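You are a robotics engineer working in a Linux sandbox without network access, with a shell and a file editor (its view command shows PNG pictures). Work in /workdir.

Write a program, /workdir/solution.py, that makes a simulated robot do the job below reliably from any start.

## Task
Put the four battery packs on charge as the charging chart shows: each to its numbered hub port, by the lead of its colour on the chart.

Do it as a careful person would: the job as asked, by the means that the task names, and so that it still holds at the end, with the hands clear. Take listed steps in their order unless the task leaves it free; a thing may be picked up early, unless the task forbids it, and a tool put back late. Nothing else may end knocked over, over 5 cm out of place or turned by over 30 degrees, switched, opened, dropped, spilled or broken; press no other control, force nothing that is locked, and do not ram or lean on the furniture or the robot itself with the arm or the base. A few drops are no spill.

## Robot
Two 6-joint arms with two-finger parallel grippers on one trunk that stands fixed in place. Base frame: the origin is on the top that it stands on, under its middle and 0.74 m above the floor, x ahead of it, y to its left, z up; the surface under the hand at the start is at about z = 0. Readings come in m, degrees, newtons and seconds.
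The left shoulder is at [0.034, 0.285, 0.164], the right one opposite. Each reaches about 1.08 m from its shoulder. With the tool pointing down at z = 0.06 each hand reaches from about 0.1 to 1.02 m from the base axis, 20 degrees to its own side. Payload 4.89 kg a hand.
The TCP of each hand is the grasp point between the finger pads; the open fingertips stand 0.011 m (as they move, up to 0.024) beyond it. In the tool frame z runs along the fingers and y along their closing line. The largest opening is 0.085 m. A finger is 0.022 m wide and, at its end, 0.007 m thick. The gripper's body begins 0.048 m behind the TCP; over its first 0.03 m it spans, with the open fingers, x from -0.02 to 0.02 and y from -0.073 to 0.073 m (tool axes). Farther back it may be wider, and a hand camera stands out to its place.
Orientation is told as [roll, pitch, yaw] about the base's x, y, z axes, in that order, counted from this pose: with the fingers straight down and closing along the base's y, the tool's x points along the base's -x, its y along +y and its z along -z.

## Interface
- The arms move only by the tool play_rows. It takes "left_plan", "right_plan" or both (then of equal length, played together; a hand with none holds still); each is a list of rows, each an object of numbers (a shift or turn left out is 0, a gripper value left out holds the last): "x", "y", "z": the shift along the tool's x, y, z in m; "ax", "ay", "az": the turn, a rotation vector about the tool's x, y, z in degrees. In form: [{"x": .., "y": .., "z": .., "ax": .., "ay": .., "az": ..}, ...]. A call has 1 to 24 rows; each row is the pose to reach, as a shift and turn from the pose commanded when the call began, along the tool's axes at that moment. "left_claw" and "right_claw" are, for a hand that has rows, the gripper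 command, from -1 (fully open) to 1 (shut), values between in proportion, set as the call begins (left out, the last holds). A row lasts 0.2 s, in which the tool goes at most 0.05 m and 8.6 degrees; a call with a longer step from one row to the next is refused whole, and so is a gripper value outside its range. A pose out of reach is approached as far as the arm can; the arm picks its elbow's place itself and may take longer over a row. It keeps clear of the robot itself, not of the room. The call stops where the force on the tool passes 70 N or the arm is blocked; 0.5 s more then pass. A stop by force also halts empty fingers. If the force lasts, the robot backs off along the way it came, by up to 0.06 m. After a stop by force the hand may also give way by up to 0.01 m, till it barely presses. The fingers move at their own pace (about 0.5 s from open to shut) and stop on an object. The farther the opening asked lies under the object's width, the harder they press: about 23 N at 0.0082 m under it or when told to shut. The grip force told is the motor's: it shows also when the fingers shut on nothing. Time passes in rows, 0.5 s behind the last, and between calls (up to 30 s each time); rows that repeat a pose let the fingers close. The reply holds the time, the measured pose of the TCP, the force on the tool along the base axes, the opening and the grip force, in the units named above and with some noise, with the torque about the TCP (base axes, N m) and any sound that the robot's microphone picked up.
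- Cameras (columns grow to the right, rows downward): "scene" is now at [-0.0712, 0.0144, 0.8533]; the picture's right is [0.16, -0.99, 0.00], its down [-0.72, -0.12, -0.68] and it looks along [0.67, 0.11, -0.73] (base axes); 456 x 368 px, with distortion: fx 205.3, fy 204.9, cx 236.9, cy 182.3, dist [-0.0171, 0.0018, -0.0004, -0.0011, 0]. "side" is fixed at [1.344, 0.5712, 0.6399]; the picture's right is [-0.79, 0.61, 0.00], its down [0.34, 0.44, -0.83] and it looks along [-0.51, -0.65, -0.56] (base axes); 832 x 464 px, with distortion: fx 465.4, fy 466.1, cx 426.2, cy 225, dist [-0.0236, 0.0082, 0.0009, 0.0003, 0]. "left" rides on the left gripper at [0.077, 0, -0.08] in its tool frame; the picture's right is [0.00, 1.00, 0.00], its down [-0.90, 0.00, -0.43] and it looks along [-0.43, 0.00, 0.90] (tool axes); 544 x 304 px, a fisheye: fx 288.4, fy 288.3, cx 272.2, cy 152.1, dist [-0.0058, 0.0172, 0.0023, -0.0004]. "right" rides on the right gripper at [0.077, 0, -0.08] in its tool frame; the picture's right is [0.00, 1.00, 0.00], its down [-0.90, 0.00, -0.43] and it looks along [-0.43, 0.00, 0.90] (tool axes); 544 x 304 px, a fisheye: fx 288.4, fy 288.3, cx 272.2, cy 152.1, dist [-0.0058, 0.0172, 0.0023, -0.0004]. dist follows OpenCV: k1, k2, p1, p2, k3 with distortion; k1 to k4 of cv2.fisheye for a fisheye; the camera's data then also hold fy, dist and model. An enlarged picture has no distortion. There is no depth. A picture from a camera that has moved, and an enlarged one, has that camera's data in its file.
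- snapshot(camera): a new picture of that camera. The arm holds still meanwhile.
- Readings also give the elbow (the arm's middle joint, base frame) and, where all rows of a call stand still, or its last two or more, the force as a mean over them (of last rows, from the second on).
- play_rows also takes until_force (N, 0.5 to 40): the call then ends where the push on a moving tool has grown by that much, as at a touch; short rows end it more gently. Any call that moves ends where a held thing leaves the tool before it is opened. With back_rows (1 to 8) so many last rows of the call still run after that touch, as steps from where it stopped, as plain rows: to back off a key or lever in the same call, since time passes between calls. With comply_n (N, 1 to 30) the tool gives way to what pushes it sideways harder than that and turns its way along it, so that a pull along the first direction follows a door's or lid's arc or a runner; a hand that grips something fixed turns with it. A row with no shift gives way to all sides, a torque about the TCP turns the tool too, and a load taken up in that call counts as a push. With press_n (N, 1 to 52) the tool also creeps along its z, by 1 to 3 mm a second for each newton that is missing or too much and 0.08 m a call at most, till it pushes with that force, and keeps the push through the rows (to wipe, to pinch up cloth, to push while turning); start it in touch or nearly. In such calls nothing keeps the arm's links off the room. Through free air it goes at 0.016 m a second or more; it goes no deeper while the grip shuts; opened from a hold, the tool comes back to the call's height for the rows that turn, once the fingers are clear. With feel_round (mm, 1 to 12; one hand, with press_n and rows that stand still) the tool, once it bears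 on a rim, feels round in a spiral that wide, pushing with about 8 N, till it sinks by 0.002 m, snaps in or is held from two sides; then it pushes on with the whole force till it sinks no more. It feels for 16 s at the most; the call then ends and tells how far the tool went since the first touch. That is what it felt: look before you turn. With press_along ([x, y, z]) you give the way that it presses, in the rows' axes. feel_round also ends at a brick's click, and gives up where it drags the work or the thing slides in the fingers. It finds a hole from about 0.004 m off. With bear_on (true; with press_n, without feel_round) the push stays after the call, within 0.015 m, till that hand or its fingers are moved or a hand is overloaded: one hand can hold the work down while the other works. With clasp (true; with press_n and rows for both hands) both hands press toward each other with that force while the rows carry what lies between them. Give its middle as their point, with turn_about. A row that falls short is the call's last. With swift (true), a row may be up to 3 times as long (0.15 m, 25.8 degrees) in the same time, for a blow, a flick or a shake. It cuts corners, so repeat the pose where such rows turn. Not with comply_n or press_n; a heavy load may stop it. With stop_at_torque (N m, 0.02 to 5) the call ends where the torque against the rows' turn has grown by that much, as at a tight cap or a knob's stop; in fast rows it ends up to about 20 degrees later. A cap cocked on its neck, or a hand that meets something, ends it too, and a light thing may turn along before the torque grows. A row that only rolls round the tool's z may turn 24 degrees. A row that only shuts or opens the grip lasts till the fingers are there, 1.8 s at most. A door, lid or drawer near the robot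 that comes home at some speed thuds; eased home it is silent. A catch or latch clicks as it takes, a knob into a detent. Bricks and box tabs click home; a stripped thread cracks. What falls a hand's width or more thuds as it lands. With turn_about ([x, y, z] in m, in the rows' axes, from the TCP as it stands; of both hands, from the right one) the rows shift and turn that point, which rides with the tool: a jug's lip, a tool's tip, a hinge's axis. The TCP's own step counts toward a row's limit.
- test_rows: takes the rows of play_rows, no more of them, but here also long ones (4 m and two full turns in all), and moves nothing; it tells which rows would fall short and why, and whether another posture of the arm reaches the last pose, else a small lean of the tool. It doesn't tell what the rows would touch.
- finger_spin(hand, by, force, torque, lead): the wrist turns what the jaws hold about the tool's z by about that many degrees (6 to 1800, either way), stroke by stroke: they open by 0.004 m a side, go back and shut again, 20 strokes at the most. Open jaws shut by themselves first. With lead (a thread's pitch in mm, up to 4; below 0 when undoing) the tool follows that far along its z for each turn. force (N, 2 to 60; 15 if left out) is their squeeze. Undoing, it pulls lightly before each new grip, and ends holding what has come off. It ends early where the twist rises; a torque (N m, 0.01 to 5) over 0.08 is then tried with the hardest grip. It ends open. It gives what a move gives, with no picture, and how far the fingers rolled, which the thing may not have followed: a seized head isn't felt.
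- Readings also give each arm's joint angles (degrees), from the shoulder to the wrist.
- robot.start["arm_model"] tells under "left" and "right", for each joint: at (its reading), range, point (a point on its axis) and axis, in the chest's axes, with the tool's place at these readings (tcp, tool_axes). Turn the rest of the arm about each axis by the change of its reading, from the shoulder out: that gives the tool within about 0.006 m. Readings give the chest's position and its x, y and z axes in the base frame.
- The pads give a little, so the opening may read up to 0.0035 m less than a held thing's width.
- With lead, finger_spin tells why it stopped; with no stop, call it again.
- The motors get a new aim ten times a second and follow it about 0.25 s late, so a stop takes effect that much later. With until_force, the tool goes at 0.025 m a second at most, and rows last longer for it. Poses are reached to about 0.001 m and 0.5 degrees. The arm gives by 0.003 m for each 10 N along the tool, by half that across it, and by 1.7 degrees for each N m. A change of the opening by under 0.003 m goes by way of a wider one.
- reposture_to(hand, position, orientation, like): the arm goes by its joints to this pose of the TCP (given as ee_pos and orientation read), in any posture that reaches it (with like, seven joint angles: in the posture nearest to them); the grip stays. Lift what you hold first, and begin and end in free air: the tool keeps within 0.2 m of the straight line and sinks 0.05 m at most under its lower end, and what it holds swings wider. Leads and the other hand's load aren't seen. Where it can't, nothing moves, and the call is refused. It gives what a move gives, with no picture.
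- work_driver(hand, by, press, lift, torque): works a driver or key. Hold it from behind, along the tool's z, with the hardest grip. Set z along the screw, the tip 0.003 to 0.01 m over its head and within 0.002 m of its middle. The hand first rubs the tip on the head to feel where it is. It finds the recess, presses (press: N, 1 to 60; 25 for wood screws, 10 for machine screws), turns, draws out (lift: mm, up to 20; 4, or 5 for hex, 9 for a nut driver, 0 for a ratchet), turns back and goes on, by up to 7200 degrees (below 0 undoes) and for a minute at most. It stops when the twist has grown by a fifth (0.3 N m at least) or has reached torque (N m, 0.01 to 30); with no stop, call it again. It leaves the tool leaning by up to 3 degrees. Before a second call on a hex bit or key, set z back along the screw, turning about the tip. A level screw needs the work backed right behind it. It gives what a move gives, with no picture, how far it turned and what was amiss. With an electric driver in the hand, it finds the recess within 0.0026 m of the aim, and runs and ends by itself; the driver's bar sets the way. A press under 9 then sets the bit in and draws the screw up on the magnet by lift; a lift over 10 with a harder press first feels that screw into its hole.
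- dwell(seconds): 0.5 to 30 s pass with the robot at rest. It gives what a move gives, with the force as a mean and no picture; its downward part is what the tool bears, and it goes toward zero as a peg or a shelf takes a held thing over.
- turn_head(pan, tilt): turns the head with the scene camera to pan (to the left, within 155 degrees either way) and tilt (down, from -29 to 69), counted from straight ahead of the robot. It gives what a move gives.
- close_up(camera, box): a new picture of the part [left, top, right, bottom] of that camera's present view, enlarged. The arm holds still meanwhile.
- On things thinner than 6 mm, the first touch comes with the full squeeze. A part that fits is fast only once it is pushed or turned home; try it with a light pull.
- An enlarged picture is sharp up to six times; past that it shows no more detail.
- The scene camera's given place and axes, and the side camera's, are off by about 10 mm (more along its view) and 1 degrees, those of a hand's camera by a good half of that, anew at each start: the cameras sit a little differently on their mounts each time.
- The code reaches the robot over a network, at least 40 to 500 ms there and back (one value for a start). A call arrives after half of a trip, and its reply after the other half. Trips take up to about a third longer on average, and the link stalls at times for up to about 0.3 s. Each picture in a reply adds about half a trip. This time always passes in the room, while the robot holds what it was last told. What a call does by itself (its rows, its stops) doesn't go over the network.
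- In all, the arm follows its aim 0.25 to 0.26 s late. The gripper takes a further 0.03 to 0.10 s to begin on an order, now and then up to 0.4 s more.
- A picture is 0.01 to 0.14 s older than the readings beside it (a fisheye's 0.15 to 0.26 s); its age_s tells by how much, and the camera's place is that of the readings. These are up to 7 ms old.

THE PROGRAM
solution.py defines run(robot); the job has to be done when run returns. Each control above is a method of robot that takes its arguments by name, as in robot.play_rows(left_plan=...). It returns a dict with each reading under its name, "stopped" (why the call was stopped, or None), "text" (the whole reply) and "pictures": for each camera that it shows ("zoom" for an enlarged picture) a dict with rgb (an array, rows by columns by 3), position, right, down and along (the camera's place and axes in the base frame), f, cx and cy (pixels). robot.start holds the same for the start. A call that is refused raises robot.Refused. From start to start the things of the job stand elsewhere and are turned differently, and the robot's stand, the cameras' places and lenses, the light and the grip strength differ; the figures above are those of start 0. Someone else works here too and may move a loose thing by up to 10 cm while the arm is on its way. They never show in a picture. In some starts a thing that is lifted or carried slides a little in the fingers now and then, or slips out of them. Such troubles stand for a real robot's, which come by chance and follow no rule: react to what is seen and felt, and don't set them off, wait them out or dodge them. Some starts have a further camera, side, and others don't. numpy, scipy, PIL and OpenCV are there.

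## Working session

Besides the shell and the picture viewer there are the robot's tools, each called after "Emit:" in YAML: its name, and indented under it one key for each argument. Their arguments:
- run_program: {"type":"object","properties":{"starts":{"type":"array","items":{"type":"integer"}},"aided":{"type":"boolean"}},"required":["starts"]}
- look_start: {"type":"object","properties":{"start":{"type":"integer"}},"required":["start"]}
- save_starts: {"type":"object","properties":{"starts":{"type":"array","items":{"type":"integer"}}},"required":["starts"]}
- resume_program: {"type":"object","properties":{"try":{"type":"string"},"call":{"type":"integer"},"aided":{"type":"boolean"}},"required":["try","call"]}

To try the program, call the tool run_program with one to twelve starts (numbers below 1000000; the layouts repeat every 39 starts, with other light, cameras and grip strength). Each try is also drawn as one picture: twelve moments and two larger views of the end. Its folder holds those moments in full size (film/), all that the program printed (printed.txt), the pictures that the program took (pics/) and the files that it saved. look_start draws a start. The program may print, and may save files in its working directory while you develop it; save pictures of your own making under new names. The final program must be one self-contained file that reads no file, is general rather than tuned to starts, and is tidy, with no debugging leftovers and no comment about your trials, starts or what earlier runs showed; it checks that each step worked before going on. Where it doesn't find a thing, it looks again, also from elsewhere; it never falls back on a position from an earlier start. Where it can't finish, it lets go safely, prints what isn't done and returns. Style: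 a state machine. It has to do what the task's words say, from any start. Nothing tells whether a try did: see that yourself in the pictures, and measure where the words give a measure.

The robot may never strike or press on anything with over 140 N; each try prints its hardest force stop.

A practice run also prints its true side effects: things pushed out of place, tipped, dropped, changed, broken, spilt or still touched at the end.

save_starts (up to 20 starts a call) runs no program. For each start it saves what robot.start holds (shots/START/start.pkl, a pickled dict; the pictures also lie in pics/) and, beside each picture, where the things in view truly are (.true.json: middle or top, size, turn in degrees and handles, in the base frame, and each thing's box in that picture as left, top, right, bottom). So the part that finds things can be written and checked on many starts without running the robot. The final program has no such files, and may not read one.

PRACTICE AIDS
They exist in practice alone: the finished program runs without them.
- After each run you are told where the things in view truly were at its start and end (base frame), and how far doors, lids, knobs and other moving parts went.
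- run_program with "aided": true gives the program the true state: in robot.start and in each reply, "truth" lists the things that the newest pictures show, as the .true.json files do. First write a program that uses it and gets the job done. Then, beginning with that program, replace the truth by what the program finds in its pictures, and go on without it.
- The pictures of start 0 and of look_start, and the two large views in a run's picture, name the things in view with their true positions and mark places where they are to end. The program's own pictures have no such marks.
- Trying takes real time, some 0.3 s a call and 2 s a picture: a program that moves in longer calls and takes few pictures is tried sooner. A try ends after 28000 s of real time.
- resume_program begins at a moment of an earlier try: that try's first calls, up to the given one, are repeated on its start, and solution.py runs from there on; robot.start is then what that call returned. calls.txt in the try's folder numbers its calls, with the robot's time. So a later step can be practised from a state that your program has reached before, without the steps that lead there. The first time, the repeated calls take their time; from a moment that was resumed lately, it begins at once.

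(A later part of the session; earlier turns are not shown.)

```bash
cd /workdir; cat src/e_leads.py; echo -----------; cat src/c_labels.py
```

```text
# ---------------------------------------------------------------- leads

LEAD_LENGTH, LEAD_POINTS = 0.475, 25
STIFFNESS, SET_SHARE, PLUG_DRAG, SOCKET_DRAG, LIFTED_POINTS = 2.5, 0.7, 8.0, 300.0, 4
FORECAST_DOUBT = 0.012
TRACE_STEP, TRACE_TURNS, TRACE_BEAM = 0.006, np.radians([-45, -28, -15, -6, 0, 6, 15, 28, 45]), 2000


def flat(points):
    """Points of the table as complex numbers."""
    return points @ [1, 1j, 0]


def resample(line, count):
    run = np.r_[0.0, np.cumsum(distance(line[1:], line[:-1]))]
    return np.array([np.interp(np.linspace(0, run[-1], count), run, values) for values in line.T]).T


@dataclass(frozen=True, eq=False)
class Lead:
    """A lead: its large and its small plug, its line from the one to the other, and how far that may be off."""
    plugs: tuple
    line: np.ndarray
    doubt: float = 0.0

    @property
    def colour(self):
        return self.plugs[0].colour

    def line_from(self, kind):
        return self.line if kind is LARGE else self.line[::-1]

    @cache
    def moved(self, plug):
        """How the lead would lie with this plug carried to its place: bending and dragging as little as it can."""
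        old, far = flat(self.line_from(plug.kind)), self.plugs[plug.kind is LARGE]
        begin, first, step = flat(plug.middle), np.radians(plug.yaw), LEAD_LENGTH / (LEAD_POINTS - 1)
        drag = np.ones(LEAD_POINTS - 1)
        drag[:LIFTED_POINTS], drag[-2:] = 0.0, PLUG_DRAG if far.lying else SOCKET_DRAG
        before = np.unwrap(np.r_[first, np.angle(np.diff(old))])[1:]

        def shape(angles):
            return begin + np.cumsum(step * np.exp(1j * np.r_[first, angles]))

        def work(angles):
            slip = shape(angles) - old[1:]
            size, bends = np.hypot(np.abs(slip), 0.003), np.diff(np.r_[first, angles]) - SET_SHARE * np.diff(before)
            pull = np.cumsum((drag * slip / size)[::-1])[::-1][1:]
            slope = (pull.conj() * 1j * step * np.exp(1j * angles)).real - 2 * STIFFNESS * np.diff(np.r_[bends, 0.0])
            return drag @ size + STIFFNESS * bends @ bends, slope

        new = np.r_[begin, shape(minimize(work, before[1:], jac=True, method="L-BFGS-B").x)]
        line = np.c_[new.real, new.imag, np.full(LEAD_POINTS, LYING_HEIGHT)]
        if far.lying:
            far = replace(far, middle=line[-1], yaw=np.angle(new[-2] - new[-1], deg=True))
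        order = 1 if plug.kind is LARGE else -1
        return Lead((plug, far)[::order], line[::order], FORECAST_DOUBT)

    @cache
    def crowds(self, plug):
        """How much this lead is in the way of fingers that take the plug, from 0 to 1."""
        if not plug.lying:
            return 0.0
        line = self.line_from(plug.kind)[4:] if plug.colour == self.colour else self.line
        room = segment_distance(resample(line, 80), plug.behind(-0.012), plug.behind(0.010)).min()
        return float(np.clip((0.024 + self.doubt - room) / (0.008 + 1.5 * self.doubt), 0.0, 1.0))

    @cache
    def crossings(self, other):
        """The points where the other lead crosses this one, each with 1 if from its right, else -1."""
        a, b = flat(self.line), flat(other.line)
        way, other_way, apart = np.diff(a)[:, None], np.diff(b), b[:-1] - a[:-1, None]
        sine = (way.conj() * other_way).imag + 1e-15
        share, other_share = ((apart.conj() * step).imag / sine for step in (other_way, way))
        hits = zip(*np.nonzero((np.abs(share - 0.5) < 0.4999) & (np.abs(other_share - 0.5) < 0.4999)))
        return [(self.line[i] + share[i, j] * (self.line[i + 1] - self.line[i]), np.sign(sine[i, j])) for i, j in hits]

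    def net_crossings(self, other):
        return sum(sign for _, sign in self.crossings(other))


def trace_lead(patch, row, plugs):
    """The lead between a large and a small plug: the smooth line of its length that keeps best to its colour."""
    own = cv2.GaussianBlur(np.clip(patch.maps[plugs[0].colour], 0, 1).astype(np.float32), (0, 0), 1.0)
    hidden = patch.near(patch.dark, 0.008) & (row.gap(patch.points) > 0.02)
    toll = 1.0 - np.max([np.minimum(own / 0.8, 1.0), 0.65 * patch.shown(*COLOURS), 0.8 * hidden], axis=0)
    corner = patch.points[0, 0]
    begin, end = (flat(patch.view.slide_to_height(plug.behind(0.02), patch.height) - corner) for plug in plugs)
    trails, angles, costs, ends = np.array([[begin]]), np.radians([plugs[0].yaw]), np.zeros(1), []
    for length in np.arange(0.04 + TRACE_STEP, LEAD_LENGTH + 0.07, TRACE_STEP):
        angles = np.add.outer(angles, TRACE_TURNS).ravel()
        heads = trails[:, -1].repeat(len(TRACE_TURNS)) + TRACE_STEP * np.exp(1j * angles)
        costs = np.add.outer(costs, TRACE_TURNS ** 2).ravel()
        costs += map_coordinates(toll, np.array([heads.real, heads.imag]) / patch.step, order=1, cval=0.3)
        order = np.argsort(costs)
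        cells = np.round(heads / 0.003) + 1000 * np.round(angles % (2 * np.pi) / 0.25)
        kept = order[np.sort(np.unique(cells[order], return_index=True)[1])[:TRACE_BEAM]]
        trails, angles, costs = np.c_[trails[kept // len(TRACE_TURNS)], heads[kept]], angles[kept], costs[kept]
        totals = costs + 300 * np.abs(trails[:, -1] - end) + 2 * np.cos(angles - np.radians(plugs[1].yaw))
        ends.append((totals.min() + 100 * max(abs(length - LEAD_LENGTH), 0.015), trails[np.argmin(totals)]))
    trail = min(ends, key=lambda entry: entry[0])[1]
    sag = np.maximum(np.arange(len(trail)) * TRACE_STEP / 4 - 0.004, 0.0)
    heights = np.maximum(np.maximum(plugs[0].middle[2] - sag, plugs[1].middle[2] - sag[::-1]), patch.height)
    cord = patch.view.slide_to_height(corner + np.outer(trail.real, X) + np.outer(trail.imag, Y), heights)
    line = resample(np.vstack([plugs[0].middle, cord, plugs[1].middle]), LEAD_POINTS)
    line[:, 2] = LYING_HEIGHT
    return Lead(tuple(plugs), line)


def find_lead(patch, row, colour, socketed, latched):
    """The lead of this colour, given its plugs seen in their sockets and the seats taken; None if a plug is missing."""
    kinds = [kind for kind in KINDS if kind not in [plug.kind for plug in socketed]]
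    taken, fits = [patch.view.slide_to_height(plug.middle, patch.height) for plug in (*socketed, *latched)], []
    for spot in patch.lumps(colour)[:10] if kinds else []:
        if row.gap(patch.view.slide_to_height(spot, PACK_TOP)) > 0 < row.gap(spot) and spot[0] < row.face + 0.29:
            fits.append(fit_plug(patch.view, colour, spot, 0.0005))
    loose = []
    for fit in sorted(fits, key=lambda fit: -fit.match):
        if fit.match > 0.55 and len(loose) < len(kinds) and all(distance(fit.middle, place) > 0.012 for place in taken):
            loose.append(fit)
            taken.append(fit.middle)
    if len(loose) == len(kinds):
        loose = [replace(fit, kind=kind) for fit, kind in zip(sorted(loose, key=lambda fit: -fit.largeness), kinds)]
        return trace_lead(patch, row, sorted(socketed + loose, key=lambda plug: KINDS.index(plug.kind)))


def uppermost(view, point, first, second):
    """1 if the cord of the first colour runs unbroken over the second's near the point, -1 if under it, else 0."""
    patch = Patch(view, point, 0.07, 0.07, 0.0004)
    meeting = patch.near(patch.shown(first), 0.002) & patch.near(patch.shown(second), 0.002)
    if not meeting.any():
        return 0
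    nearest = patch.points[meeting][np.argmin(distance(patch.points[meeting], point))]
    window = patch.near(meeting & (distance(patch.points, nearest) < 0.014), 0.007)

    def wholeness(colour):
        areas = cv2.connectedComponentsWithStats(np.uint8(patch.shown(colour) & window))[2][1:, cv2.CC_STAT_AREA]
        return areas.max() / areas.sum()

    lead = wholeness(first) - wholeness(second)
    return int(np.sign(lead)) if abs(lead) > 0.1 else 0


# ---------------------------------------------------------------- the order of the moves

SWAP_COST, SHIFT_COST, CROWDING_COST, HOOK_COST = 0.6, 1.3, 3.0, 6.0
LOOP_COST, TANGLE_COST, NUDGE_COST = 0.7, 0.2, 0.4
LATER = 0.97              # what a cost counts for each step that it is put off


@dataclass(frozen=True)
class Step:
    arm: Arm
    plug: Plug
    hardship: float


@dataclass(frozen=True)
class Course:
    """The steps still to come, their whole cost, and the twist that they leave."""
    cost: float
    steps: tuple
    twist: int


def crowding(leads, plug):
    return CROWDING_COST * sum(lead.crowds(plug) for lead in leads)


class Planner:
    """Orders the moves so that no plug gets buried under a cord and two rival leads don't end hooked together.

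    The rivals are the two leads that a hook would pull taut. Their twist is the sum of the signs of their
    crossings, each taken from the upper cord. A lead that is carried passes over the others.
    """

    def __init__(self, seats, rivals, effort):
        self.seats, self.rivals = seats, rivals
        self.effort, self.outcome, self.best = cache(effort), cache(self.outcome), cache(self.best)

    def outcome(self, leads, plug):
        """Once this plug has been carried to its place: the leads, the twist added, and the cost of the mess made."""
        old = next(lead for lead in leads if lead.colour == plug.colour)
        new, others = old.moved(plug), [lead for lead in leads if lead is not old]
        twist = sum(new.net_crossings(other) - old.net_crossings(other) for other in others
                    if {old.colour, other.colour} == set(self.rivals))
        mess = (LOOP_COST * bool(new.crossings(new)) + TANGLE_COST * sum(len(old.crossings(other)) for other in others)
                + NUDGE_COST * sum(new.crowds(plug) for other in others for plug in other.plugs))
        return tuple(new if lead is old else lead for lead in leads), twist, mess

    def courses(self, leads, twist, arm):
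        """The best course for each first step."""
        for plug in (plug for lead in leads for plug in lead.plugs if not plug.home):
            after, added, mess = self.outcome(leads, self.seats[plug.key])
            crowded = crowding(leads, plug)
            for hand, effort in self.effort(plug).items():
                rest, step = self.best(after, twist + added, hand), Step(hand, plug, effort + crowded)
                cost = step.hardship + mess + SWAP_COST * (hand is not arm) + LATER * rest.cost
                yield Course(cost, (step, *rest.steps), rest.twist)

    def best(self, leads, twist, arm):
        return min(self.courses(leads, twist, arm), key=lambda course: course.cost,
                   default=Course(HOOK_COST * (abs(twist) // 2), (), twist))

    def shift_cost(self, leads, twist, arm, plug, laid):
        """The cost of laying the plug elsewhere first, with the best course from there."""
        after, added, mess = self.outcome(leads, laid)
        return (SHIFT_COST + 2.0 * distance(plug.middle, laid.middle) + crowding(leads, plug) + mess
                + crowding(after, laid) + LATER * self.best(after, twist + added, arm).cost)
-----------
DIGITS, LETTERS = "123456", "ABCD"
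PORT_PITCH, SOCKET_HEIGHT = 0.036, 0.028
HUB_TOP, PACK_TOP = 0.060, 0.041
DIGIT_SETBACK, LETTER_SETBACK = 0.020, 0.0345


def parse_shapes(text, names, pixel):
    rows = [line.split() for line in text.strip().splitlines()]
    return {name: (np.pad(np.float32([[".+#".index(c) for c in row[i]] for row in rows]), 1), pixel)
            for i, name in enumerate(names)}


SHAPES = {**parse_shapes(DIGIT_SHAPES, DIGITS, 0.0015), **parse_shapes(LETTER_SHAPES, LETTERS, 0.002)}


def label_map(view, name, centre, rows, columns, step, scale=1.0, down=X, right=Y):
    """How well the label matches at each point of a flat patch; gives the matches and the points."""
    shape, pixel = SHAPES[name]
    size = np.round(np.array(shape.shape) * pixel * scale / step).astype(int)
    template = cv2.resize(shape, tuple(size[::-1]), interpolation=cv2.INTER_CUBIC)
    points = grid(centre, rows, columns, step, down, right)
    span = (np.array(points.shape[:2]) + size - 1) * step
    grey = view.sample(grid(centre, *span, step, down, right)).mean(axis=-1)
    grey[::2, ::2] += 2.0  # a blank area would match anything
    match = cv2.matchTemplate(grey, template, cv2.TM_CCOEFF_NORMED)
    return (np.abs(match) if name in LETTERS else match), points


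def peak(values, points):
    """The highest value and its point, refined between the pixels."""
    row, column = np.unravel_index(np.argmax(values[1:-1, 1:-1]), np.array(values.shape) - 2)
    near, around = values[row:row + 3, column:column + 3], points[row:row + 3, column:column + 3]
    point = around[1, 1].copy()
    for (before, middle, after), way in ((near[:, 1], around[2, 1] - point), (near[1], around[1, 2] - point)):
        point += way * np.clip((after - before) / max(2 * (2 * middle - before - after), 1e-9), -1, 1)
    return near[1, 1], point


def find_label(view, name, near, reach=0.022):
    """The middle of a label on the hub or a pack, or None."""
    match, point = peak(*label_map(view, name, near, 2 * reach, 2 * reach, 0.0005))
    return point if match > 0.85 else None


def port_offset(digit):
    return (DIGITS.index(digit) - (len(DIGITS) - 1) / 2) * PORT_PITCH


def hub_middle(labels):
    return np.mean([labels[digit] for digit in DIGITS], axis=0)


def find_hub(view):
    """The middle of the hub's row of digits, or None. Their pitch also sets the camera's depth in its mount."""
    centre, found = at_height(view.camera()[0], HUB_TOP), []
    for depth in np.linspace(-0.028, 0.028, 9):
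        view.mount = np.array([0.0, 0.0, depth, 0.0, 0.0, 0.0])
        maps = [label_map(view, digit, centre + port_offset(digit) * Y, 0.4, 0.9, 0.001)[0] for digit in DIGITS]
        found.append((*peak(np.mean(maps, axis=0), grid(centre, 0.4, 0.9, 0.001)), view.mount))
    match, point, view.mount = max(found, key=lambda entry: entry[0])
    return point if match > 0.7 else None


def find_packs(views, hub):
    """The letters of the packs in line with the hub, as far as the views show them."""
    centre = at_height(hub, PACK_TOP)
    found = {name: max((peak(*label_map(view, name, centre, 0.12, 1.0, 0.001)) for view in views),
                       key=lambda entry: entry[0]) for name in LETTERS}
    return {name: point for name, (match, point) in found.items() if match > 0.87}


def fit_labels(views, guesses):
    """Fits the camera's mount, the hub and those letters that the views show twice or more near their guesses.

    Gives the labels' places, the hub's yaw and the typical miss in mm; the views take the mount.
    """
    sightings = [(view, name, find_label(view, name, near)) for view in views for name, near in guesses.items()]
    counts = Counter(name for _, name, point in sightings if point is not None)
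    letters = [name for name in LETTERS if counts[name] >= 2]
    rays = [(view, name, (point - view.camera()[0]) @ view.camera()[1])
            for view, name, point in sightings if point is not None and name in [*DIGITS, *letters]]
    if len({id(view) for view, _, _ in rays}) < 4 or len(rays) < 16:
        raise Trouble("too few labels were seen to calibrate the hand's camera")

    def places(values):
        hub, across = at_height(values[6:8], HUB_TOP), heading(values[8] + 90)
        return {**{digit: hub + port_offset(digit) * across for digit in DIGITS},
                **{name: at_height(values[9 + 2 * i:], PACK_TOP) for i, name in enumerate(letters)}}

    def misses(values):
        where, found = places(values), [values[:3] / 0.02, values[3:6] / 0.05]
        for view, name, ray in rays:
            view.mount = values[:6]
            place, axes = view.camera()
            found.append((view.slide_to_height(place + axes @ ray, where[name][2]) - where[name])[:2] * 1000)
        return np.concatenate(found)

    begin = np.concatenate([views[0].mount, hub_middle(guesses)[:2], [0.0], *(guesses[name][:2] for name in letters)])
    fit = least_squares(misses, begin, loss="soft_l1", f_scale=0.3, x_scale="jac")
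    for view in views:
        view.mount = fit.x[:6]
    return places(fit.x), fit.x[8], np.median(np.abs(fit.fun))


def calibrate(views, hub):
    """The labels' places and the hub's yaw, from the view in which the hub was found and views from other sides."""
    labels = {digit: hub + port_offset(digit) * Y for digit in DIGITS}
    for view in views:
        view.mount = views[0].mount
    for _ in range(3):
        labels, facing, miss = fit_labels(views, {**find_packs(views, hub_middle(labels)), **labels})
    if miss > 0.6:
        raise Trouble("the views of the hub do not agree")
    return labels, facing


@dataclass
class Row:
    """The hub and the packs as one block, by the x of their faces and the y of its ends."""
    face: float
    right: float
    left: float

    @cached_property
    def points(self):
        """Points of its top."""
        middle = np.array([self.face - 0.06, (self.left + self.right) / 2, HUB_TOP])
        return grid(middle, 0.135, self.left - self.right, 0.015).reshape(-1, 3)

    def gap(self, points):
        """How far points lie outside it, seen from above."""
        return np.max([points[..., 0] - self.face, self.right - points[..., 1], points[..., 1] - self.left], axis=0)
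```

```bash
cd /workdir; cat -n src/f_job.py | sed -n 1,290p
```

```text
     1	
     2	
     3	# ---------------------------------------------------------------- grips
     4	
     5	PAD_REACH = 0.022         # from the TCP to the axis of a plug held by the fingertips
     6	FINGER_WIDTH, FINGER_THICKNESS, FINGER_PLAY = 0.022, 0.007, 0.005
     7	APPROACH = 0.028          # how far above a grip the hand arrives and leaves
     8	INSERT_TILTS, FETCH_TILTS, MOST_YAW = (10, 5, 0), (0, 10, 20, 28), 135
     9	CLEAR = 8.0               # square millimetres of cord under the fingers that count as none
    10	
    11	
    12	@dataclass(frozen=True)
    13	class Grip:
    14	    """Where and how the fingers take a lead: raised off the table, and then drawn back by draw before the lift."""
    15	    point: np.ndarray
    16	    yaw: float
    17	    tilt: float
    18	    width: float
    19	    raised: float = 0.001
    20	    draw: float = 0.0
    21	
    22	    @property
    23	    def axes(self):
    24	        return tool_axes(self.yaw, self.tilt)
    25	
    26	    @property
    27	    def touch(self):
    28	        """The height of the TCP with the fingertips on the table."""
    29	        return 0.0238 * np.cos(np.radians(self.tilt)) + FINGER_WIDTH / 2 * np.sin(np.radians(self.tilt))
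    30	
    31	    @property
    32	    def tcp(self):
    33	        tcp = self.point - PAD_REACH * self.axes[:, 2]
    34	        return at_height(tcp, max(tcp[2], self.touch))
    35	
    36	
    37	def holds(patch, plug, face):
    38	    """The ways to take hold of a lying plug, each with the clutter that the fingers meet there; the best first."""
    39	    length, width, _ = plug.kind.body
    40	    foreign = patch.shown(*(colour for colour in COLOURS if colour != plug.colour))
    41	    others = foreign | patch.shown(plug.colour) & ~patch.near(patch.outline(plug), 0.002)
    42	    others |= patch.points[..., 0] < face + 0.003
    43	    along, across = patch.local(plug.middle, plug.yaw)
    44	    nose = -length / 2 - plug.kind.tip[0]
    45	
    46	    def rated(point, yaw, width, drawback):
    47	        ahead, aside = np.abs(patch.local(point, yaw))
    48	        zone = (ahead < FINGER_WIDTH / 2 + 0.002) & (aside < width / 2 + FINGER_PLAY + FINGER_THICKNESS + 0.001)
    49	        between = aside < width / 2 + 0.0025
    50	        clutter = patch.area(zone & others & ~between) + 3 * patch.area(zone & foreign & between)
    51	        cover = others & (np.abs(across) < plug.kind.body[1] / 2 + 0.004) & (along > nose)
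    52	        cover &= along < min((point - plug.middle) @ heading(plug.yaw), length / 2)
    53	        draw = along[cover].max() - nose + 0.006 if patch.area(cover) > CLEAR else 0.0
    54	        raised = 0.0 if width == CORD_WIDTH else 0.001 if clutter < CLEAR else CORD_WIDTH
    55	        return max(clutter, CLEAR) + drawback, Grip(point, yaw, 0.0, width, raised, draw)
    56	
    57	    found = [rated(plug.behind(back), plug.yaw, width, drawback)
    58	             for back, drawback in ((plug.kind.hold, 0), (-0.003, 3), (0.015, 5), (-0.012, 8))]
    59	    found += [rated(at_height(point, CORD_WIDTH / 2), yaw, CORD_WIDTH, 40 + 400 * distance(point, plug.middle))
    60	              for point, yaw in patch.follow_cord(plug, 0.048) if distance(point, plug.middle) > 0.028]
    61	    return sorted(found, key=lambda entry: entry[0])
    62	
    63	
    64	def sits_well(plug, seat, most_out, most_skew):
    65	    return (plug.middle - seat.middle) @ heading(seat.yaw) < most_out and abs(wrap(plug.yaw - seat.yaw)) < most_skew
    66	
    67	
    68	# ---------------------------------------------------------------- the job
    69	
    70	MARGIN = 0.008            # between an arm and a stand
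    71	CARRY_HEIGHT, HOVER_HEIGHT = 0.05, 0.115
    72	SEATING_FORCE = 16
    73	AIMS = ((0, 0), (0, 0.002), (0, -0.002), (0.002, 0), (-0.002, 0))
    74	FETCH_COST, STUCK_COST = 3.0, 8.0
    75	MOST_TRIES, PATIENCE = 7, 8
    76	
    77	
    78	class Job:
    79	    """A state machine: each state is a method that gives the next state."""
    80	
    81	    def __init__(self, robot):
    82	        self.link = Link(robot)
    83	        self.arm, self.other = Arm(self.link, "right"), Arm(self.link, "left")
    84	        self.leaflet = self.leaflet_home = self.chart = None
    85	        self.labels, self.facing, self.plan, self.seats = {}, 0.0, {}, {}
    86	        self.leads, self.rivals, self.twist, self.planner = {}, (), 0, None
    87	        self.latched, self.tries = set(), Counter()
    88	        self.plug = self.goal = self.grip = self.offset = None
    89	        self.fallback, self.patience, self.idle_swaps = self.look_for_leaflet, PATIENCE, 0
    90	
    91	    def run(self):
    92	        state = self.look_for_leaflet
    93	        while state:
    94	            try:
    95	                state = state()
    96	            except Trouble as trouble:
    97	                print(f"{state.__name__}: {trouble}")
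    98	                self.patience -= 1
    99	                state = self.recover if self.patience > -PATIENCE else None
   100	        self.report()
   101	
   102	    # ------------------------------------------------------------ places and reach
   103	
   104	    @property
   105	    def hub(self):
   106	        return hub_middle(self.labels)
   107	
   108	    @property
   109	    def face(self):
   110	        """The x of the hub's face."""
   111	        return self.hub[0] + DIGIT_SETBACK
   112	
   113	    def leaflet_aside(self, arm):
   114	        """Where the leaflet is out of this arm's way."""
   115	        if self.leaflet:
   116	            x = (self.leaflet_home or self.leaflet).top[0] + 0.045
   117	            return Stand(np.array([x, -0.085 * arm.side, STAND_TOP]), 180.0)
   118	
   119	    def obstacles(self, leaflet):
   120	        return np.vstack([-Z, *(stand.points for stand in (leaflet, self.chart) if stand)])
   121	
   122	    def reaches(self, arm, grip):
   123	        """Whether the arm has room at the grip and above it, once the leaflet is out of its way."""
   124	        obstacles = self.obstacles(self.leaflet_aside(arm))
   125	        return all(arm.clearance(grip.tcp + up * Z, grip.axes, obstacles) > MARGIN for up in (APPROACH, 0.0))
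   126	
   127	    def direct_grip(self, arm, plug):
   128	        """A grip by which this arm can take the plug and put it in, or None."""
   129	        seat = self.seats[plug.key]
   130	        for tilt in INSERT_TILTS if abs(plug.yaw) < MOST_YAW else ():
   131	            grip = Grip(plug.behind(plug.kind.hold), plug.yaw, tilt, plug.kind.body[1])
   132	            entry = replace(grip, point=seat.behind(plug.kind.hold + 0.02), yaw=seat.yaw)
   133	            if self.reaches(arm, entry) and self.reaches(arm, grip):
   134	                return grip
   135	
   136	    def fetching_grip(self, arm, hold):
   137	        """The hold, turned and tilted so that this arm reaches it; or None."""
   138	        grips = (replace(hold, yaw=yaw, tilt=tilt) for yaw in (wrap(hold.yaw), wrap(hold.yaw + 180))
   139	                 if abs(yaw) < MOST_YAW for tilt in FETCH_TILTS)
   140	        return next((grip for grip in grips if self.reaches(arm, grip)), None)
   141	
   142	    def any_grip(self, arm, plug):
   143	        if plug.lying and self.tries[plug.key] < MOST_TRIES:
   144	            return self.fetching_grip(arm, Grip(plug.middle, plug.yaw, 0.0, plug.kind.body[1]))
   145	
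   146	    def effort(self, plug):
   147	        """The arms that can get on with this plug, each with what it costs; under None if neither can."""
   148	        arms = (self.arm, self.other) if self.tries[plug.key] < MOST_TRIES else ()
   149	        return ({arm: 0.0 for arm in arms if self.direct_grip(arm, plug)}
   150	                or {arm: FETCH_COST for arm in arms if self.any_grip(arm, plug)} or {None: STUCK_COST})
   151	
   152	    def has_room(self, tcp, axes, margin=MARGIN):
   153	        return self.arm.clearance(tcp, axes, self.obstacles(self.leaflet)) > margin
   154	
   155	    def go(self, tcp, axes, pace=ROW_SHIFT):
   156	        if not self.has_room(tcp, axes, MARGIN / 2):
   157	            raise Trouble(f"the {self.arm.name} arm has no room at {np.round(tcp, 2)}")
   158	        self.arm.move(tcp, axes, pace)
   159	
   160	    def views(self, poses, boxes=list):
   161	        """The views from those poses, given as (tcp, yaw, tilt), at which the arm has room."""
   162	        for tcp, yaw, tilt in poses:
   163	            if self.has_room(np.array(tcp), tool_axes(yaw, tilt)):
   164	                self.arm.move(np.array(tcp), tool_axes(yaw, tilt))
   165	                yield self.arm.look(*boxes())
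   166	
   167	    def park(self, arm):
   168	        if arm.tcp[2] < 0.2:
   169	            arm.move(at_height(arm.tcp, 0.2))
   170	        if arm.tcp[0] < 0.65 and arm.tcp[2] < 0.39:
   171	            arm.move(at_height(arm.tcp, 0.4))
   172	        arm.move(np.array([0.56, 0.27 * arm.side, 0.4]), tool_axes())
   173	
   174	    def swap_arms(self):
   175	        self.park(self.arm)
   176	        self.arm, self.other = self.other, self.arm
   177	
   178	    # ------------------------------------------------------------ the survey
   179	
   180	    def find_leaflet_again(self):
   181	        x, y = self.leaflet.top[:2] if self.leaflet else (0.24, -0.03)
   182	        views = self.views(((x + 0.015, y + aside * self.arm.side, 0.47), 0, -20) for aside in (0.02, 0.09, -0.05))
   183	        found = next(filter(None, map(find_leaflet, views)), None)
   184	        if self.leaflet and not found:
   185	            raise Trouble("the leaflet was not found again")
   186	        self.leaflet = found
   187	
   188	    def look_for_leaflet(self):
   189	        """The leaflet stands between the shoulders, where a far reach would bring an upper arm down on it."""
   190	        for arm in (self.other, self.arm):
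   191	            self.park(arm)
   192	            arm.grip(WIDE_OPEN)
   193	        self.find_leaflet_again()
   194	        return self.survey
   195	
   196	    def survey(self):
   197	        """Finds the hub and the packs, and by their labels calibrates this hand's camera."""
   198	        self.fallback = self.survey
   199	        arm, side, vary = self.arm, self.arm.side, 0.004 * (PATIENCE - self.patience)
   200	        middle = self.hub[1] if self.labels else 0.0
   201	        self.park(arm)
   202	        for view in self.views(((x + vary, middle + aside * side, 0.28), 0, 0)
   203	                               for x in (0.62, 0.70) for aside in (0.1, -0.04, 0.24)):
   204	            hub = find_hub(view)
   205	            if hub is not None:
   206	                break
   207	        else:
   208	            raise Trouble("the hub was not found")
   209	        poses = [((hub[0] + ahead - vary, hub[1] + (aside + vary) * side, z), yaw * side, tilt)
   210	                 for ahead, aside, z, yaw, tilt in (
   211	                     (-0.05, 0.04, 0.16, 0, 10), (-0.01, 0.10, 0.16, 0, -15), (0.0, 0.02, 0.17, -80, 0),
   212	                     (0.0, 0.08, 0.17, -160, 0), (-0.03, 0.22, 0.15, 0, 0), (0.0, 0.16, 0.17, 80, 0))]
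   213	        views = [view, *self.views(poses)]
   214	        arm.move(arm.tcp + 0.05 * Z, tool_axes())
   215	        labels, self.facing = calibrate(views, hub)
   216	        arm.mount = view.mount
   217	        self.labels.update({name: place for name, place in labels.items()
   218	                            if name not in self.labels or (place[1] - hub[1]) * side > 0})
   219	        return self.assign_sockets if self.plan else self.read_plan
   220	
   221	    def read_plan(self):
   222	        guess = Stand(at_height(self.hub - 0.3 * X, STAND_TOP), 0.0)
   223	        x, y = self.hub[:2]
   224	        for view in self.views(((x + ahead, y + aside, 0.28), 0, tilt) for ahead, aside, tilt in (
   225	                (-0.13, -0.02, -35), (-0.14, 0.04, -30), (-0.12, -0.10, -38), (-0.16, -0.02, -30))):
   226	            reading = read_chart(view, guess)
   227	            if reading:
   228	                self.chart, self.plan = reading
   229	                print("chart:", ", ".join(f"pack {letter} by the {colour} lead to port {digit}"
   230	                                          for colour, (letter, digit) in self.plan.items()))
   231	                self.swap_arms()
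   232	                return self.survey
   233	        raise Trouble("the chart could not be read")
   234	
   235	    def assign_sockets(self):
   236	        """Gives each plug its seat: the large one in the hub's port, the small one in the pack."""
   237	        self.swap_arms()
   238	        if any(letter not in self.labels for letter, _ in self.plan.values()):
   239	            raise Trouble("not all packs of the chart were found")
   240	        for colour, (letter, digit) in self.plan.items():
   241	            for kind, label, setback in ((LARGE, digit, DIGIT_SETBACK), (SMALL, letter, LETTER_SETBACK)):
   242	                middle = self.labels[label] + heading(self.facing) * (setback + kind.body[0] / 2 + 0.0005)
   243	                self.seats[colour, kind] = Plug(colour, kind, at_height(middle, SOCKET_HEIGHT), self.facing, home=True)
   244	        spans = {colour: sorted(self.seats[colour, kind].middle[1] for kind in KINDS) for colour in self.plan}
   245	        gaps = {(a, b): max(spans[a][0] - spans[b][1], spans[b][0] - spans[a][1]) for a, b in combinations(spans, 2)}
   246	        self.rivals = max(gaps, key=gaps.get) if max(gaps.values()) > 0 else ()
   247	        self.patience = PATIENCE
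   248	        return self.make_room
   249	
   250	    # ------------------------------------------------------------ the leaflet
   251	
   252	    def slide_leaflet(self, goal):
   253	        """Slides the leaflet by its top edge till it is seen at the goal."""
   254	        arm = self.arm
   255	
   256	        def pose(stand, depth):
   257	            axes = turn("z", stand.yaw - 180) @ turn("y", STAND_LEAN) @ tool_axes(-90 * arm.side)
   258	            return stand.top + depth * axes[:, 2], axes
   259	
   260	        for _ in range(4):
   261	            if distance(self.leaflet.top, goal.top) < 0.012 and abs(wrap(self.leaflet.yaw - goal.yaw)) < 5:
   262	                return
   263	            arm.move(*pose(self.leaflet, -0.09))
   264	            arm.move(*pose(self.leaflet, -0.04))
   265	            if not arm.push(0.052 * arm.axes[:, 2], 4, pace=0.005)["stopped"]:
   266	                for gap in (0.025, 0.012, 0.0):
   267	                    arm.grip(gap)
   268	            if 0.001 < arm.gap < 0.01:
   269	                self.leaflet_home = self.leaflet_home or self.leaflet
   270	                rear, front = sorted((self.leaflet, goal), key=lambda stand: stand.top[0])
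   271	                for stand in (Stand(np.array([front.top[0], rear.top[1], STAND_TOP]), goal.yaw), goal):
   272	                    arm.move(*pose(stand, 0.012), pace=0.012)
   273	                    self.leaflet = stand
   274	            arm.grip(WIDE_OPEN)
   275	            arm.move(arm.tcp - 0.1 * arm.axes[:, 2])
   276	            self.find_leaflet_again()
   277	        raise Trouble("the leaflet did not slide to its place")
   278	
   279	    def make_room(self):
   280	        self.fallback = self.make_room
   281	        if self.leaflet:
   282	            self.park(self.arm)
   283	            self.arm.grip(WIDE_OPEN)
   284	            self.find_leaflet_again()
   285	            self.slide_leaflet(self.leaflet_aside(self.arm))
   286	            self.park(self.arm)
   287	        return self.overview
   288	
   289	    # ------------------------------------------------------------ choosing the next move
   290	
```

```bash
cd /workdir; cat -n src/f_job.py | sed -n 290,560p
```

```text
   290	
   291	    def socketed(self, view, colour):
   292	        """The plugs of this colour that the view shows in their sockets."""
   293	        plugs = []
   294	        for seat in (self.seats[colour, kind] for kind in KINDS):
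   295	            plug = find_in_socket(view, seat, 0.0005) if self.tries[seat.key] else None
   296	            if plug:
   297	                home = seat.key in self.latched and (sits_well(plug, seat, 0.004, 8) or self.tries[seat.key] > 3)
   298	                plugs.append(seat if home else plug)
   299	        return plugs
   300	
   301	    def overview(self):
   302	        """Looks over the table: what is home, and how the leads lie. One beyond the view is taken as last seen."""
   303	        self.fallback = self.overview
   304	        arm, wanted = self.arm, set(self.leads if self.leads and not self.idle_swaps else self.plan)
   305	        arm.grip(WIDE_OPEN)
   306	        poses = (((self.face + 0.08, self.hub[1] + aside * arm.side, z), yaw * arm.side, tilt)
   307	                 for aside, z, yaw, tilt in ((0.12, 0.26, 0, 5), (0.04, 0.27, -17, 8), (0.26, 0.22, 0, 5),
   308	                                             (0.08, 0.2, 0, 5)))
   309	        for view in self.views(poses, arm.halves):
   310	            patch = Patch(view, np.array([self.face + 0.19, self.hub[1], LYING_HEIGHT]), 0.38, 1.1, 0.001)
   311	            for colour in sorted(wanted):
   312	                known = self.leads.get(colour)
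   313	                beyond = known and not view.shows(np.array([plug.middle + 0.025 * aside * Y for plug in known.plugs
   314	                                                            for aside in (-1, 1)]))
   315	                lead = known if beyond else find_lead(patch, colour, self.socketed(view, colour))
   316	                if lead:
   317	                    self.leads[colour] = lead
   318	                    self.latched -= {plug.key for plug in lead.plugs if plug.lying}
   319	                    wanted.remove(colour)
   320	            if not wanted:
   321	                break
   322	        return self.check_crossings
   323	
   324	    def check_crossings(self):
   325	        """Sees which of the two rival leads is on top wherever they cross."""
   326	        rivals = [self.leads[colour] for colour in self.rivals if colour in self.leads]
   327	        self.twist = 0
   328	        if len(rivals) == 2 and any(plug.lying for lead in rivals for plug in lead.plugs):
   329	            for point, sign in rivals[0].crossings(rivals[1]):
   330	                poses = (((self.face + 0.08, point[1] + aside * self.arm.side, 0.2), 0, 10)
   331	                         for aside in (0.0, 0.05, 0.14, 0.2))
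   332	                views = islice(self.views(poses, lambda: [self.arm.box(point, 0.08)]), 2)
   333	                self.twist += sign * next(filter(None, (uppermost(view, point, *self.rivals) for view in views)), 0)
   334	        return self.choose
   335	
   336	    def best_shift(self, plug, grip):
   337	        """Where best to lay a plug so held, its tip toward the sockets: the cost of the job then, and the plug laid."""
   338	        leads = tuple(self.leads.values())
   339	        others = [lead for lead in leads if lead.colour != plug.colour]
   340	        turning = np.clip(grip.yaw + self.facing - plug.yaw, -100, 100) - grip.yaw
   341	        hold = turn("z", turning) @ (grip.point - plug.middle)
   342	        y = plug.middle[1] + np.clip(self.seats[plug.key].middle[1] - plug.middle[1], -0.03, 0.03)
   343	        places = [replace(plug, middle=place, yaw=wrap(plug.yaw + turning))
   344	                  for place in grid(np.array([self.face + 0.095, y, LYING_HEIGHT]), 0.12, 0.27, 0.03).reshape(-1, 3)]
   345	        places.sort(key=lambda laid: crowding(others, laid) + distance(laid.middle, plug.middle))
   346	        places = (laid for laid in places
   347	                  if self.reaches(self.arm, replace(grip, point=laid.middle + hold, yaw=grip.yaw + turning)))
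   348	        return min(((self.planner.shift_cost(leads, self.twist, self.arm, plug, laid), laid)
   349	                    for laid in islice(places, 20)), key=lambda entry: entry[0], default=(np.inf, None))
   350	
   351	    def choose(self):
   352	        """Picks the plug to put in next, or one to lay elsewhere first, or leaves the turn to the other arm."""
   353	        leads = tuple(self.leads.values())
   354	        self.planner = Planner(self.seats, self.rivals, self.effort)
   355	        courses = [course for course in self.planner.courses(leads, self.twist, self.arm) if course.steps[0].arm]
   356	        if self.idle_swaps:
   357	            courses = [course for course in courses if course.steps[0].arm is self.arm] or courses
   358	        if courses:
   359	            course = min(courses, key=lambda course: course.cost)
   360	            cost, step = course.cost, course.steps[0]
   361	            self.plug, self.goal = step.plug if step.arm is self.arm else None, self.seats[step.plug.key]
   362	            hard = {step.plug.key for step in course.steps if step.hardship > SHIFT_COST}
   363	            hard |= {(colour, kind) for colour in self.rivals for kind in KINDS if abs(course.twist) > 1}
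   364	            for plug in (plug for lead in leads for plug in lead.plugs if plug.key in hard):
   365	                grip = self.any_grip(self.arm, plug)
   366	                shifted, laid = self.best_shift(plug, grip) if grip else (np.inf, None)
   367	                if shifted + 0.5 * self.tries[plug.key] < cost:
   368	                    cost, self.plug, self.goal = shifted, plug, laid
   369	            if self.plug:
   370	                self.idle_swaps = 0
   371	                self.tries[self.plug.key] += 1
   372	                return self.inspect if self.plug.lying else self.inspect_socket
   373	        self.idle_swaps += 1
   374	        if self.idle_swaps > 3 or not courses and (len(self.latched) == len(self.seats) or self.idle_swaps > 1):
   375	            return self.tidy_up
   376	        self.fallback = self.make_room
   377	        self.swap_arms()
   378	        return self.make_room
   379	
   380	    def close_views(self, plug):
   381	        poses = (((max(plug.middle[0] - back, self.face + 0.07), plug.middle[1], z), 0, tilt) for back, z, tilt in (
   382	            (0.01, HOVER_HEIGHT, 0), (0.03, HOVER_HEIGHT, 10), (0.06, 0.1, 20), (0.09, 0.1, 25)))
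   383	        return islice(self.views(poses, lambda: [self.arm.box(plug.behind(0.02), 0.17)]), 2)
   384	
   385	    def inspect(self):
   386	        """Looks closely at the chosen plug, and picks a grip with room for the fingers."""
   387	        seen = self.plug
   388	        for view in self.close_views(seen):
   389	            patch = Patch(view, seen.behind(0.02), 0.17, 0.17, 0.0005)
   390	            fits = [fit_plug(view, seen.colour, spot, 0.00025) for spot in patch.lumps(seen.colour)
   391	                    if distance(spot, seen.middle) < 0.025]
   392	            plug = max(fits, key=lambda fit: fit.match, default=None)
   393	            if plug and plug.match > 0.6:
   394	                break
   395	        else:
   396	            raise Trouble(f"the {seen} is not where it was seen")
   397	        if plug.kind is not seen.kind and (plug.match < 0.85 or plug.key in self.latched):
   398	            plug = fit_plug(view, seen.colour, plug.middle, 0.00025, (seen.kind,))
   399	        self.plug, choices = plug, holds(patch, plug, self.face)
   400	        direct = self.goal.home and plug.match > 0.75 and choices[0][0] == CLEAR and self.direct_grip(self.arm, plug)
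   401	        if direct:
   402	            self.grip, self.goal = replace(direct, draw=choices[0][1].draw), self.seats[plug.key]
   403	            return self.grasp
   404	        grips = list(filter(None, (self.fetching_grip(self.arm, hold) for _, hold in choices)))
   405	        if not grips:
   406	            raise Trouble(f"the {plug} is out of reach")
   407	        self.grip = grips[(PATIENCE - self.patience) % len(grips)]
   408	        self.goal = self.best_shift(plug, self.grip)[1]
   409	        if self.goal is None:
   410	            raise Trouble(f"there is no place to lay the {plug}")
   411	        return self.grasp
   412	
   413	    def inspect_socket(self):
   414	        """Looks closely at a plug that seems askew or half out; if so, it is to be pulled and put in anew."""
   415	        seat = self.goal
   416	        self.plug = next(filter(None, (find_in_socket(view, seat, 0.00025) for view in self.close_views(seat))), None)
   417	        if self.plug is None:
   418	            raise Trouble(f"the {seat} is not in its socket")
   419	        if seat.key in self.latched and sits_well(self.plug, seat, 0.002, 5):
   420	            self.tries[seat.key] += 1
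   421	            return self.overview
   422	        self.grip = self.direct_grip(self.arm, self.plug)
   423	        if self.grip is None:
   424	            raise Trouble(f"the {seat} is out of reach")
   425	        return self.grasp
   426	
   427	    # ------------------------------------------------------------ moving a plug
   428	
   429	    def check_held(self):
   430	        if abs(self.arm.gap - self.grip.width) > 0.002 or self.arm.reading("finger_force") < 5:
   431	            raise Trouble(f"the fingers do not hold the {self.plug} (gap {1000 * self.arm.gap:.1f} mm)")
   432	
   433	    def holding(self, middle, yaw):
   434	        """The tool's pose that gives the held plug this middle and yaw."""
   435	        yaw = wrap(yaw + self.grip.yaw - self.plug.yaw)
   436	        return middle - turn("z", yaw) @ self.offset, tool_axes(yaw, self.grip.tilt)
   437	
   438	    def grasp(self):
   439	        arm, grip, plug = self.arm, self.grip, self.plug
   440	        arm.grip(grip.width + 2 * FINGER_PLAY)
   441	        self.go(grip.tcp + APPROACH * Z, grip.axes, pace=0.025)
   442	        arm.settle(grip.tcp + 0.015 * Z, grip.axes, 0.001)
   443	        arm.push(-(0.02 if plug.lying else 0.015) * Z, 3)
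   444	        if arm.tcp[2] > grip.tcp[2] + 0.006:
   445	            raise Trouble(f"the fingers came down on something at the {plug}")
   446	        if plug.lying and grip.raised:
   447	            arm.move(at_height(arm.tcp, max(arm.tcp[2] + 0.001, grip.touch + grip.raised)))
   448	        arm.grip(0.0)
   449	        self.check_held()
   450	        self.offset = (plug.middle - arm.tcp) @ turn("z", grip.yaw)
   451	        if grip.width > CORD_WIDTH:
   452	            self.offset[1] = 0.0
   453	        return self.lift if plug.lying else self.pull_out
   454	
   455	    def pull_out(self):
   456	        self.latched.discard(self.plug.key)
   457	        self.arm.move(self.arm.tcp + heading(self.facing) * (self.plug.kind.tip[0] + 0.015), pace=0.004)
   458	        self.check_held()
   459	        return self.insert
   460	
   461	    def lift(self):
   462	        """Draws the plug out from under any cord, and raises it clear of the plugs that are home."""
   463	        arm, drawn = self.arm, self.arm.tcp + heading(self.plug.yaw) * self.grip.draw + 0.001 * Z
   464	        if self.grip.draw and drawn[0] > self.face + 0.03 and self.has_room(drawn + APPROACH * Z, arm.axes):
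   465	            arm.move(drawn, pace=0.008)
   466	        arm.move(arm.tcp + 0.02 * Z, pace=0.012)
   467	        x = max(arm.tcp[0] - 0.04, self.face + 0.045)
   468	        arm.move(np.array([x, arm.tcp[1], CARRY_HEIGHT - self.offset[2]]), pace=0.015)
   469	        self.check_held()
   470	        return self.carry
   471	
   472	    def carry(self):
   473	        """Carries the plug to just before its socket, or to where it is to be laid."""
   474	        goal = self.goal
   475	        place = goal.behind(goal.kind.tip[0] + 0.012) if goal.home else goal.middle
   476	        self.go(*self.holding(at_height(place, CARRY_HEIGHT if goal.home else 0.04), goal.yaw), pace=0.02)
   477	        self.check_held()
   478	        return self.insert if goal.home else self.lay_down
   479	
   480	    def insert(self):
   481	        """Pushes the plug home till it snaps in, trying a little to each side if it won't."""
   482	        arm, seat, out = self.arm, self.goal, heading(self.facing)
   483	        gap = seat.kind.tip[0] + 0.005
   484	        for aside, up in AIMS:
   485	            arm.settle(*self.holding(seat.behind(gap) + aside * Y + up * Z, self.facing))
   486	            if "snap" in arm.push(-out * (gap + 0.006), SEATING_FORCE)["text"]:
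   487	                self.latched.add(seat.key)
   488	                self.patience = PATIENCE
   489	                return self.release
   490	            arm.move(arm.tcp + out * gap, pace=0.005)
   491	            self.check_held()
   492	        raise Trouble(f"the {seat} did not go in")
   493	
   494	    def lay_down(self):
   495	        self.arm.push((self.grip.touch - 0.004 - self.arm.tcp[2]) * Z, 3, pace=0.003)
   496	        return self.release
   497	
   498	    def release(self):
   499	        self.leads[self.goal.colour] = self.leads[self.goal.colour].moved(self.goal)
   500	        self.withdraw()
   501	        return self.overview
   502	
   503	    def withdraw(self):
   504	        """Lets go, and opens wide as soon as the fingertips are above the other plugs."""
   505	        arm, self.offset = self.arm, None
   506	        arm.grip(arm.gap + 0.008)
   507	        if arm.push(0.016 * Z, 6, pace=0.004)["stopped"]:
   508	            raise Trouble("the fingers caught on something")
   509	        arm.grip(WIDE_OPEN)
   510	        arm.move(arm.tcp + 0.015 * Z)
   511	        arm.move(np.array([min(arm.tcp[0], self.face + 0.08), arm.tcp[1], max(arm.tcp[2], HOVER_HEIGHT)]))
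   512	
   513	    # ------------------------------------------------------------ trouble, and the end
   514	
   515	    def recover(self):
   516	        """Lays down what is held, gets clear, and takes the job up again while there is hope."""
   517	        arm, holding, self.offset = self.arm, self.offset is not None, None
   518	        if holding and arm.gap > 0.002:
   519	            arm.push(max(self.face + 0.06 - arm.tcp[0], 0.001) * X, 20)
   520	            self.lay_down()
   521	        if arm.tcp[2] < HOVER_HEIGHT - 0.005:
   522	            self.withdraw()
   523	        elif self.leaflet and distance(arm.tcp, self.leaflet.top) < 0.1:
   524	            arm.grip(WIDE_OPEN)
   525	            arm.move(arm.tcp - 0.1 * arm.axes[:, 2])
   526	        return self.fallback if self.patience > 0 else self.tidy_up
   527	
   528	    def tidy_up(self):
   529	        self.fallback = self.tidy_up
   530	        self.park(self.arm)
   531	        self.arm.grip(WIDE_OPEN)
   532	        if self.leaflet_home:
   533	            self.find_leaflet_again()
   534	            self.slide_leaflet(self.leaflet_home)
   535	            self.park(self.arm)
   536	
   537	    def report(self):
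   538	        undone = [f"the {kind.name} {colour} plug is not in {socket}" for colour, (letter, digit) in self.plan.items()
   539	                  for kind, socket in ((LARGE, f"port {digit}"), (SMALL, f"pack {letter}"))
   540	                  if (colour, kind) not in self.latched]
   541	        if not self.plan:
   542	            undone.append("no pack is on charge, since the station or its chart was not made out")
   543	        if self.leaflet_home and distance(self.leaflet.top, self.leaflet_home.top) > 0.03:
   544	            undone.append("the leaflet is not back in its place")
   545	        print("\n".join(f"not done: {what}" for what in undone) or "all packs are on charge as the chart shows")
   546	
   547	
   548	def run(robot):
   549	    Job(robot).run()
```

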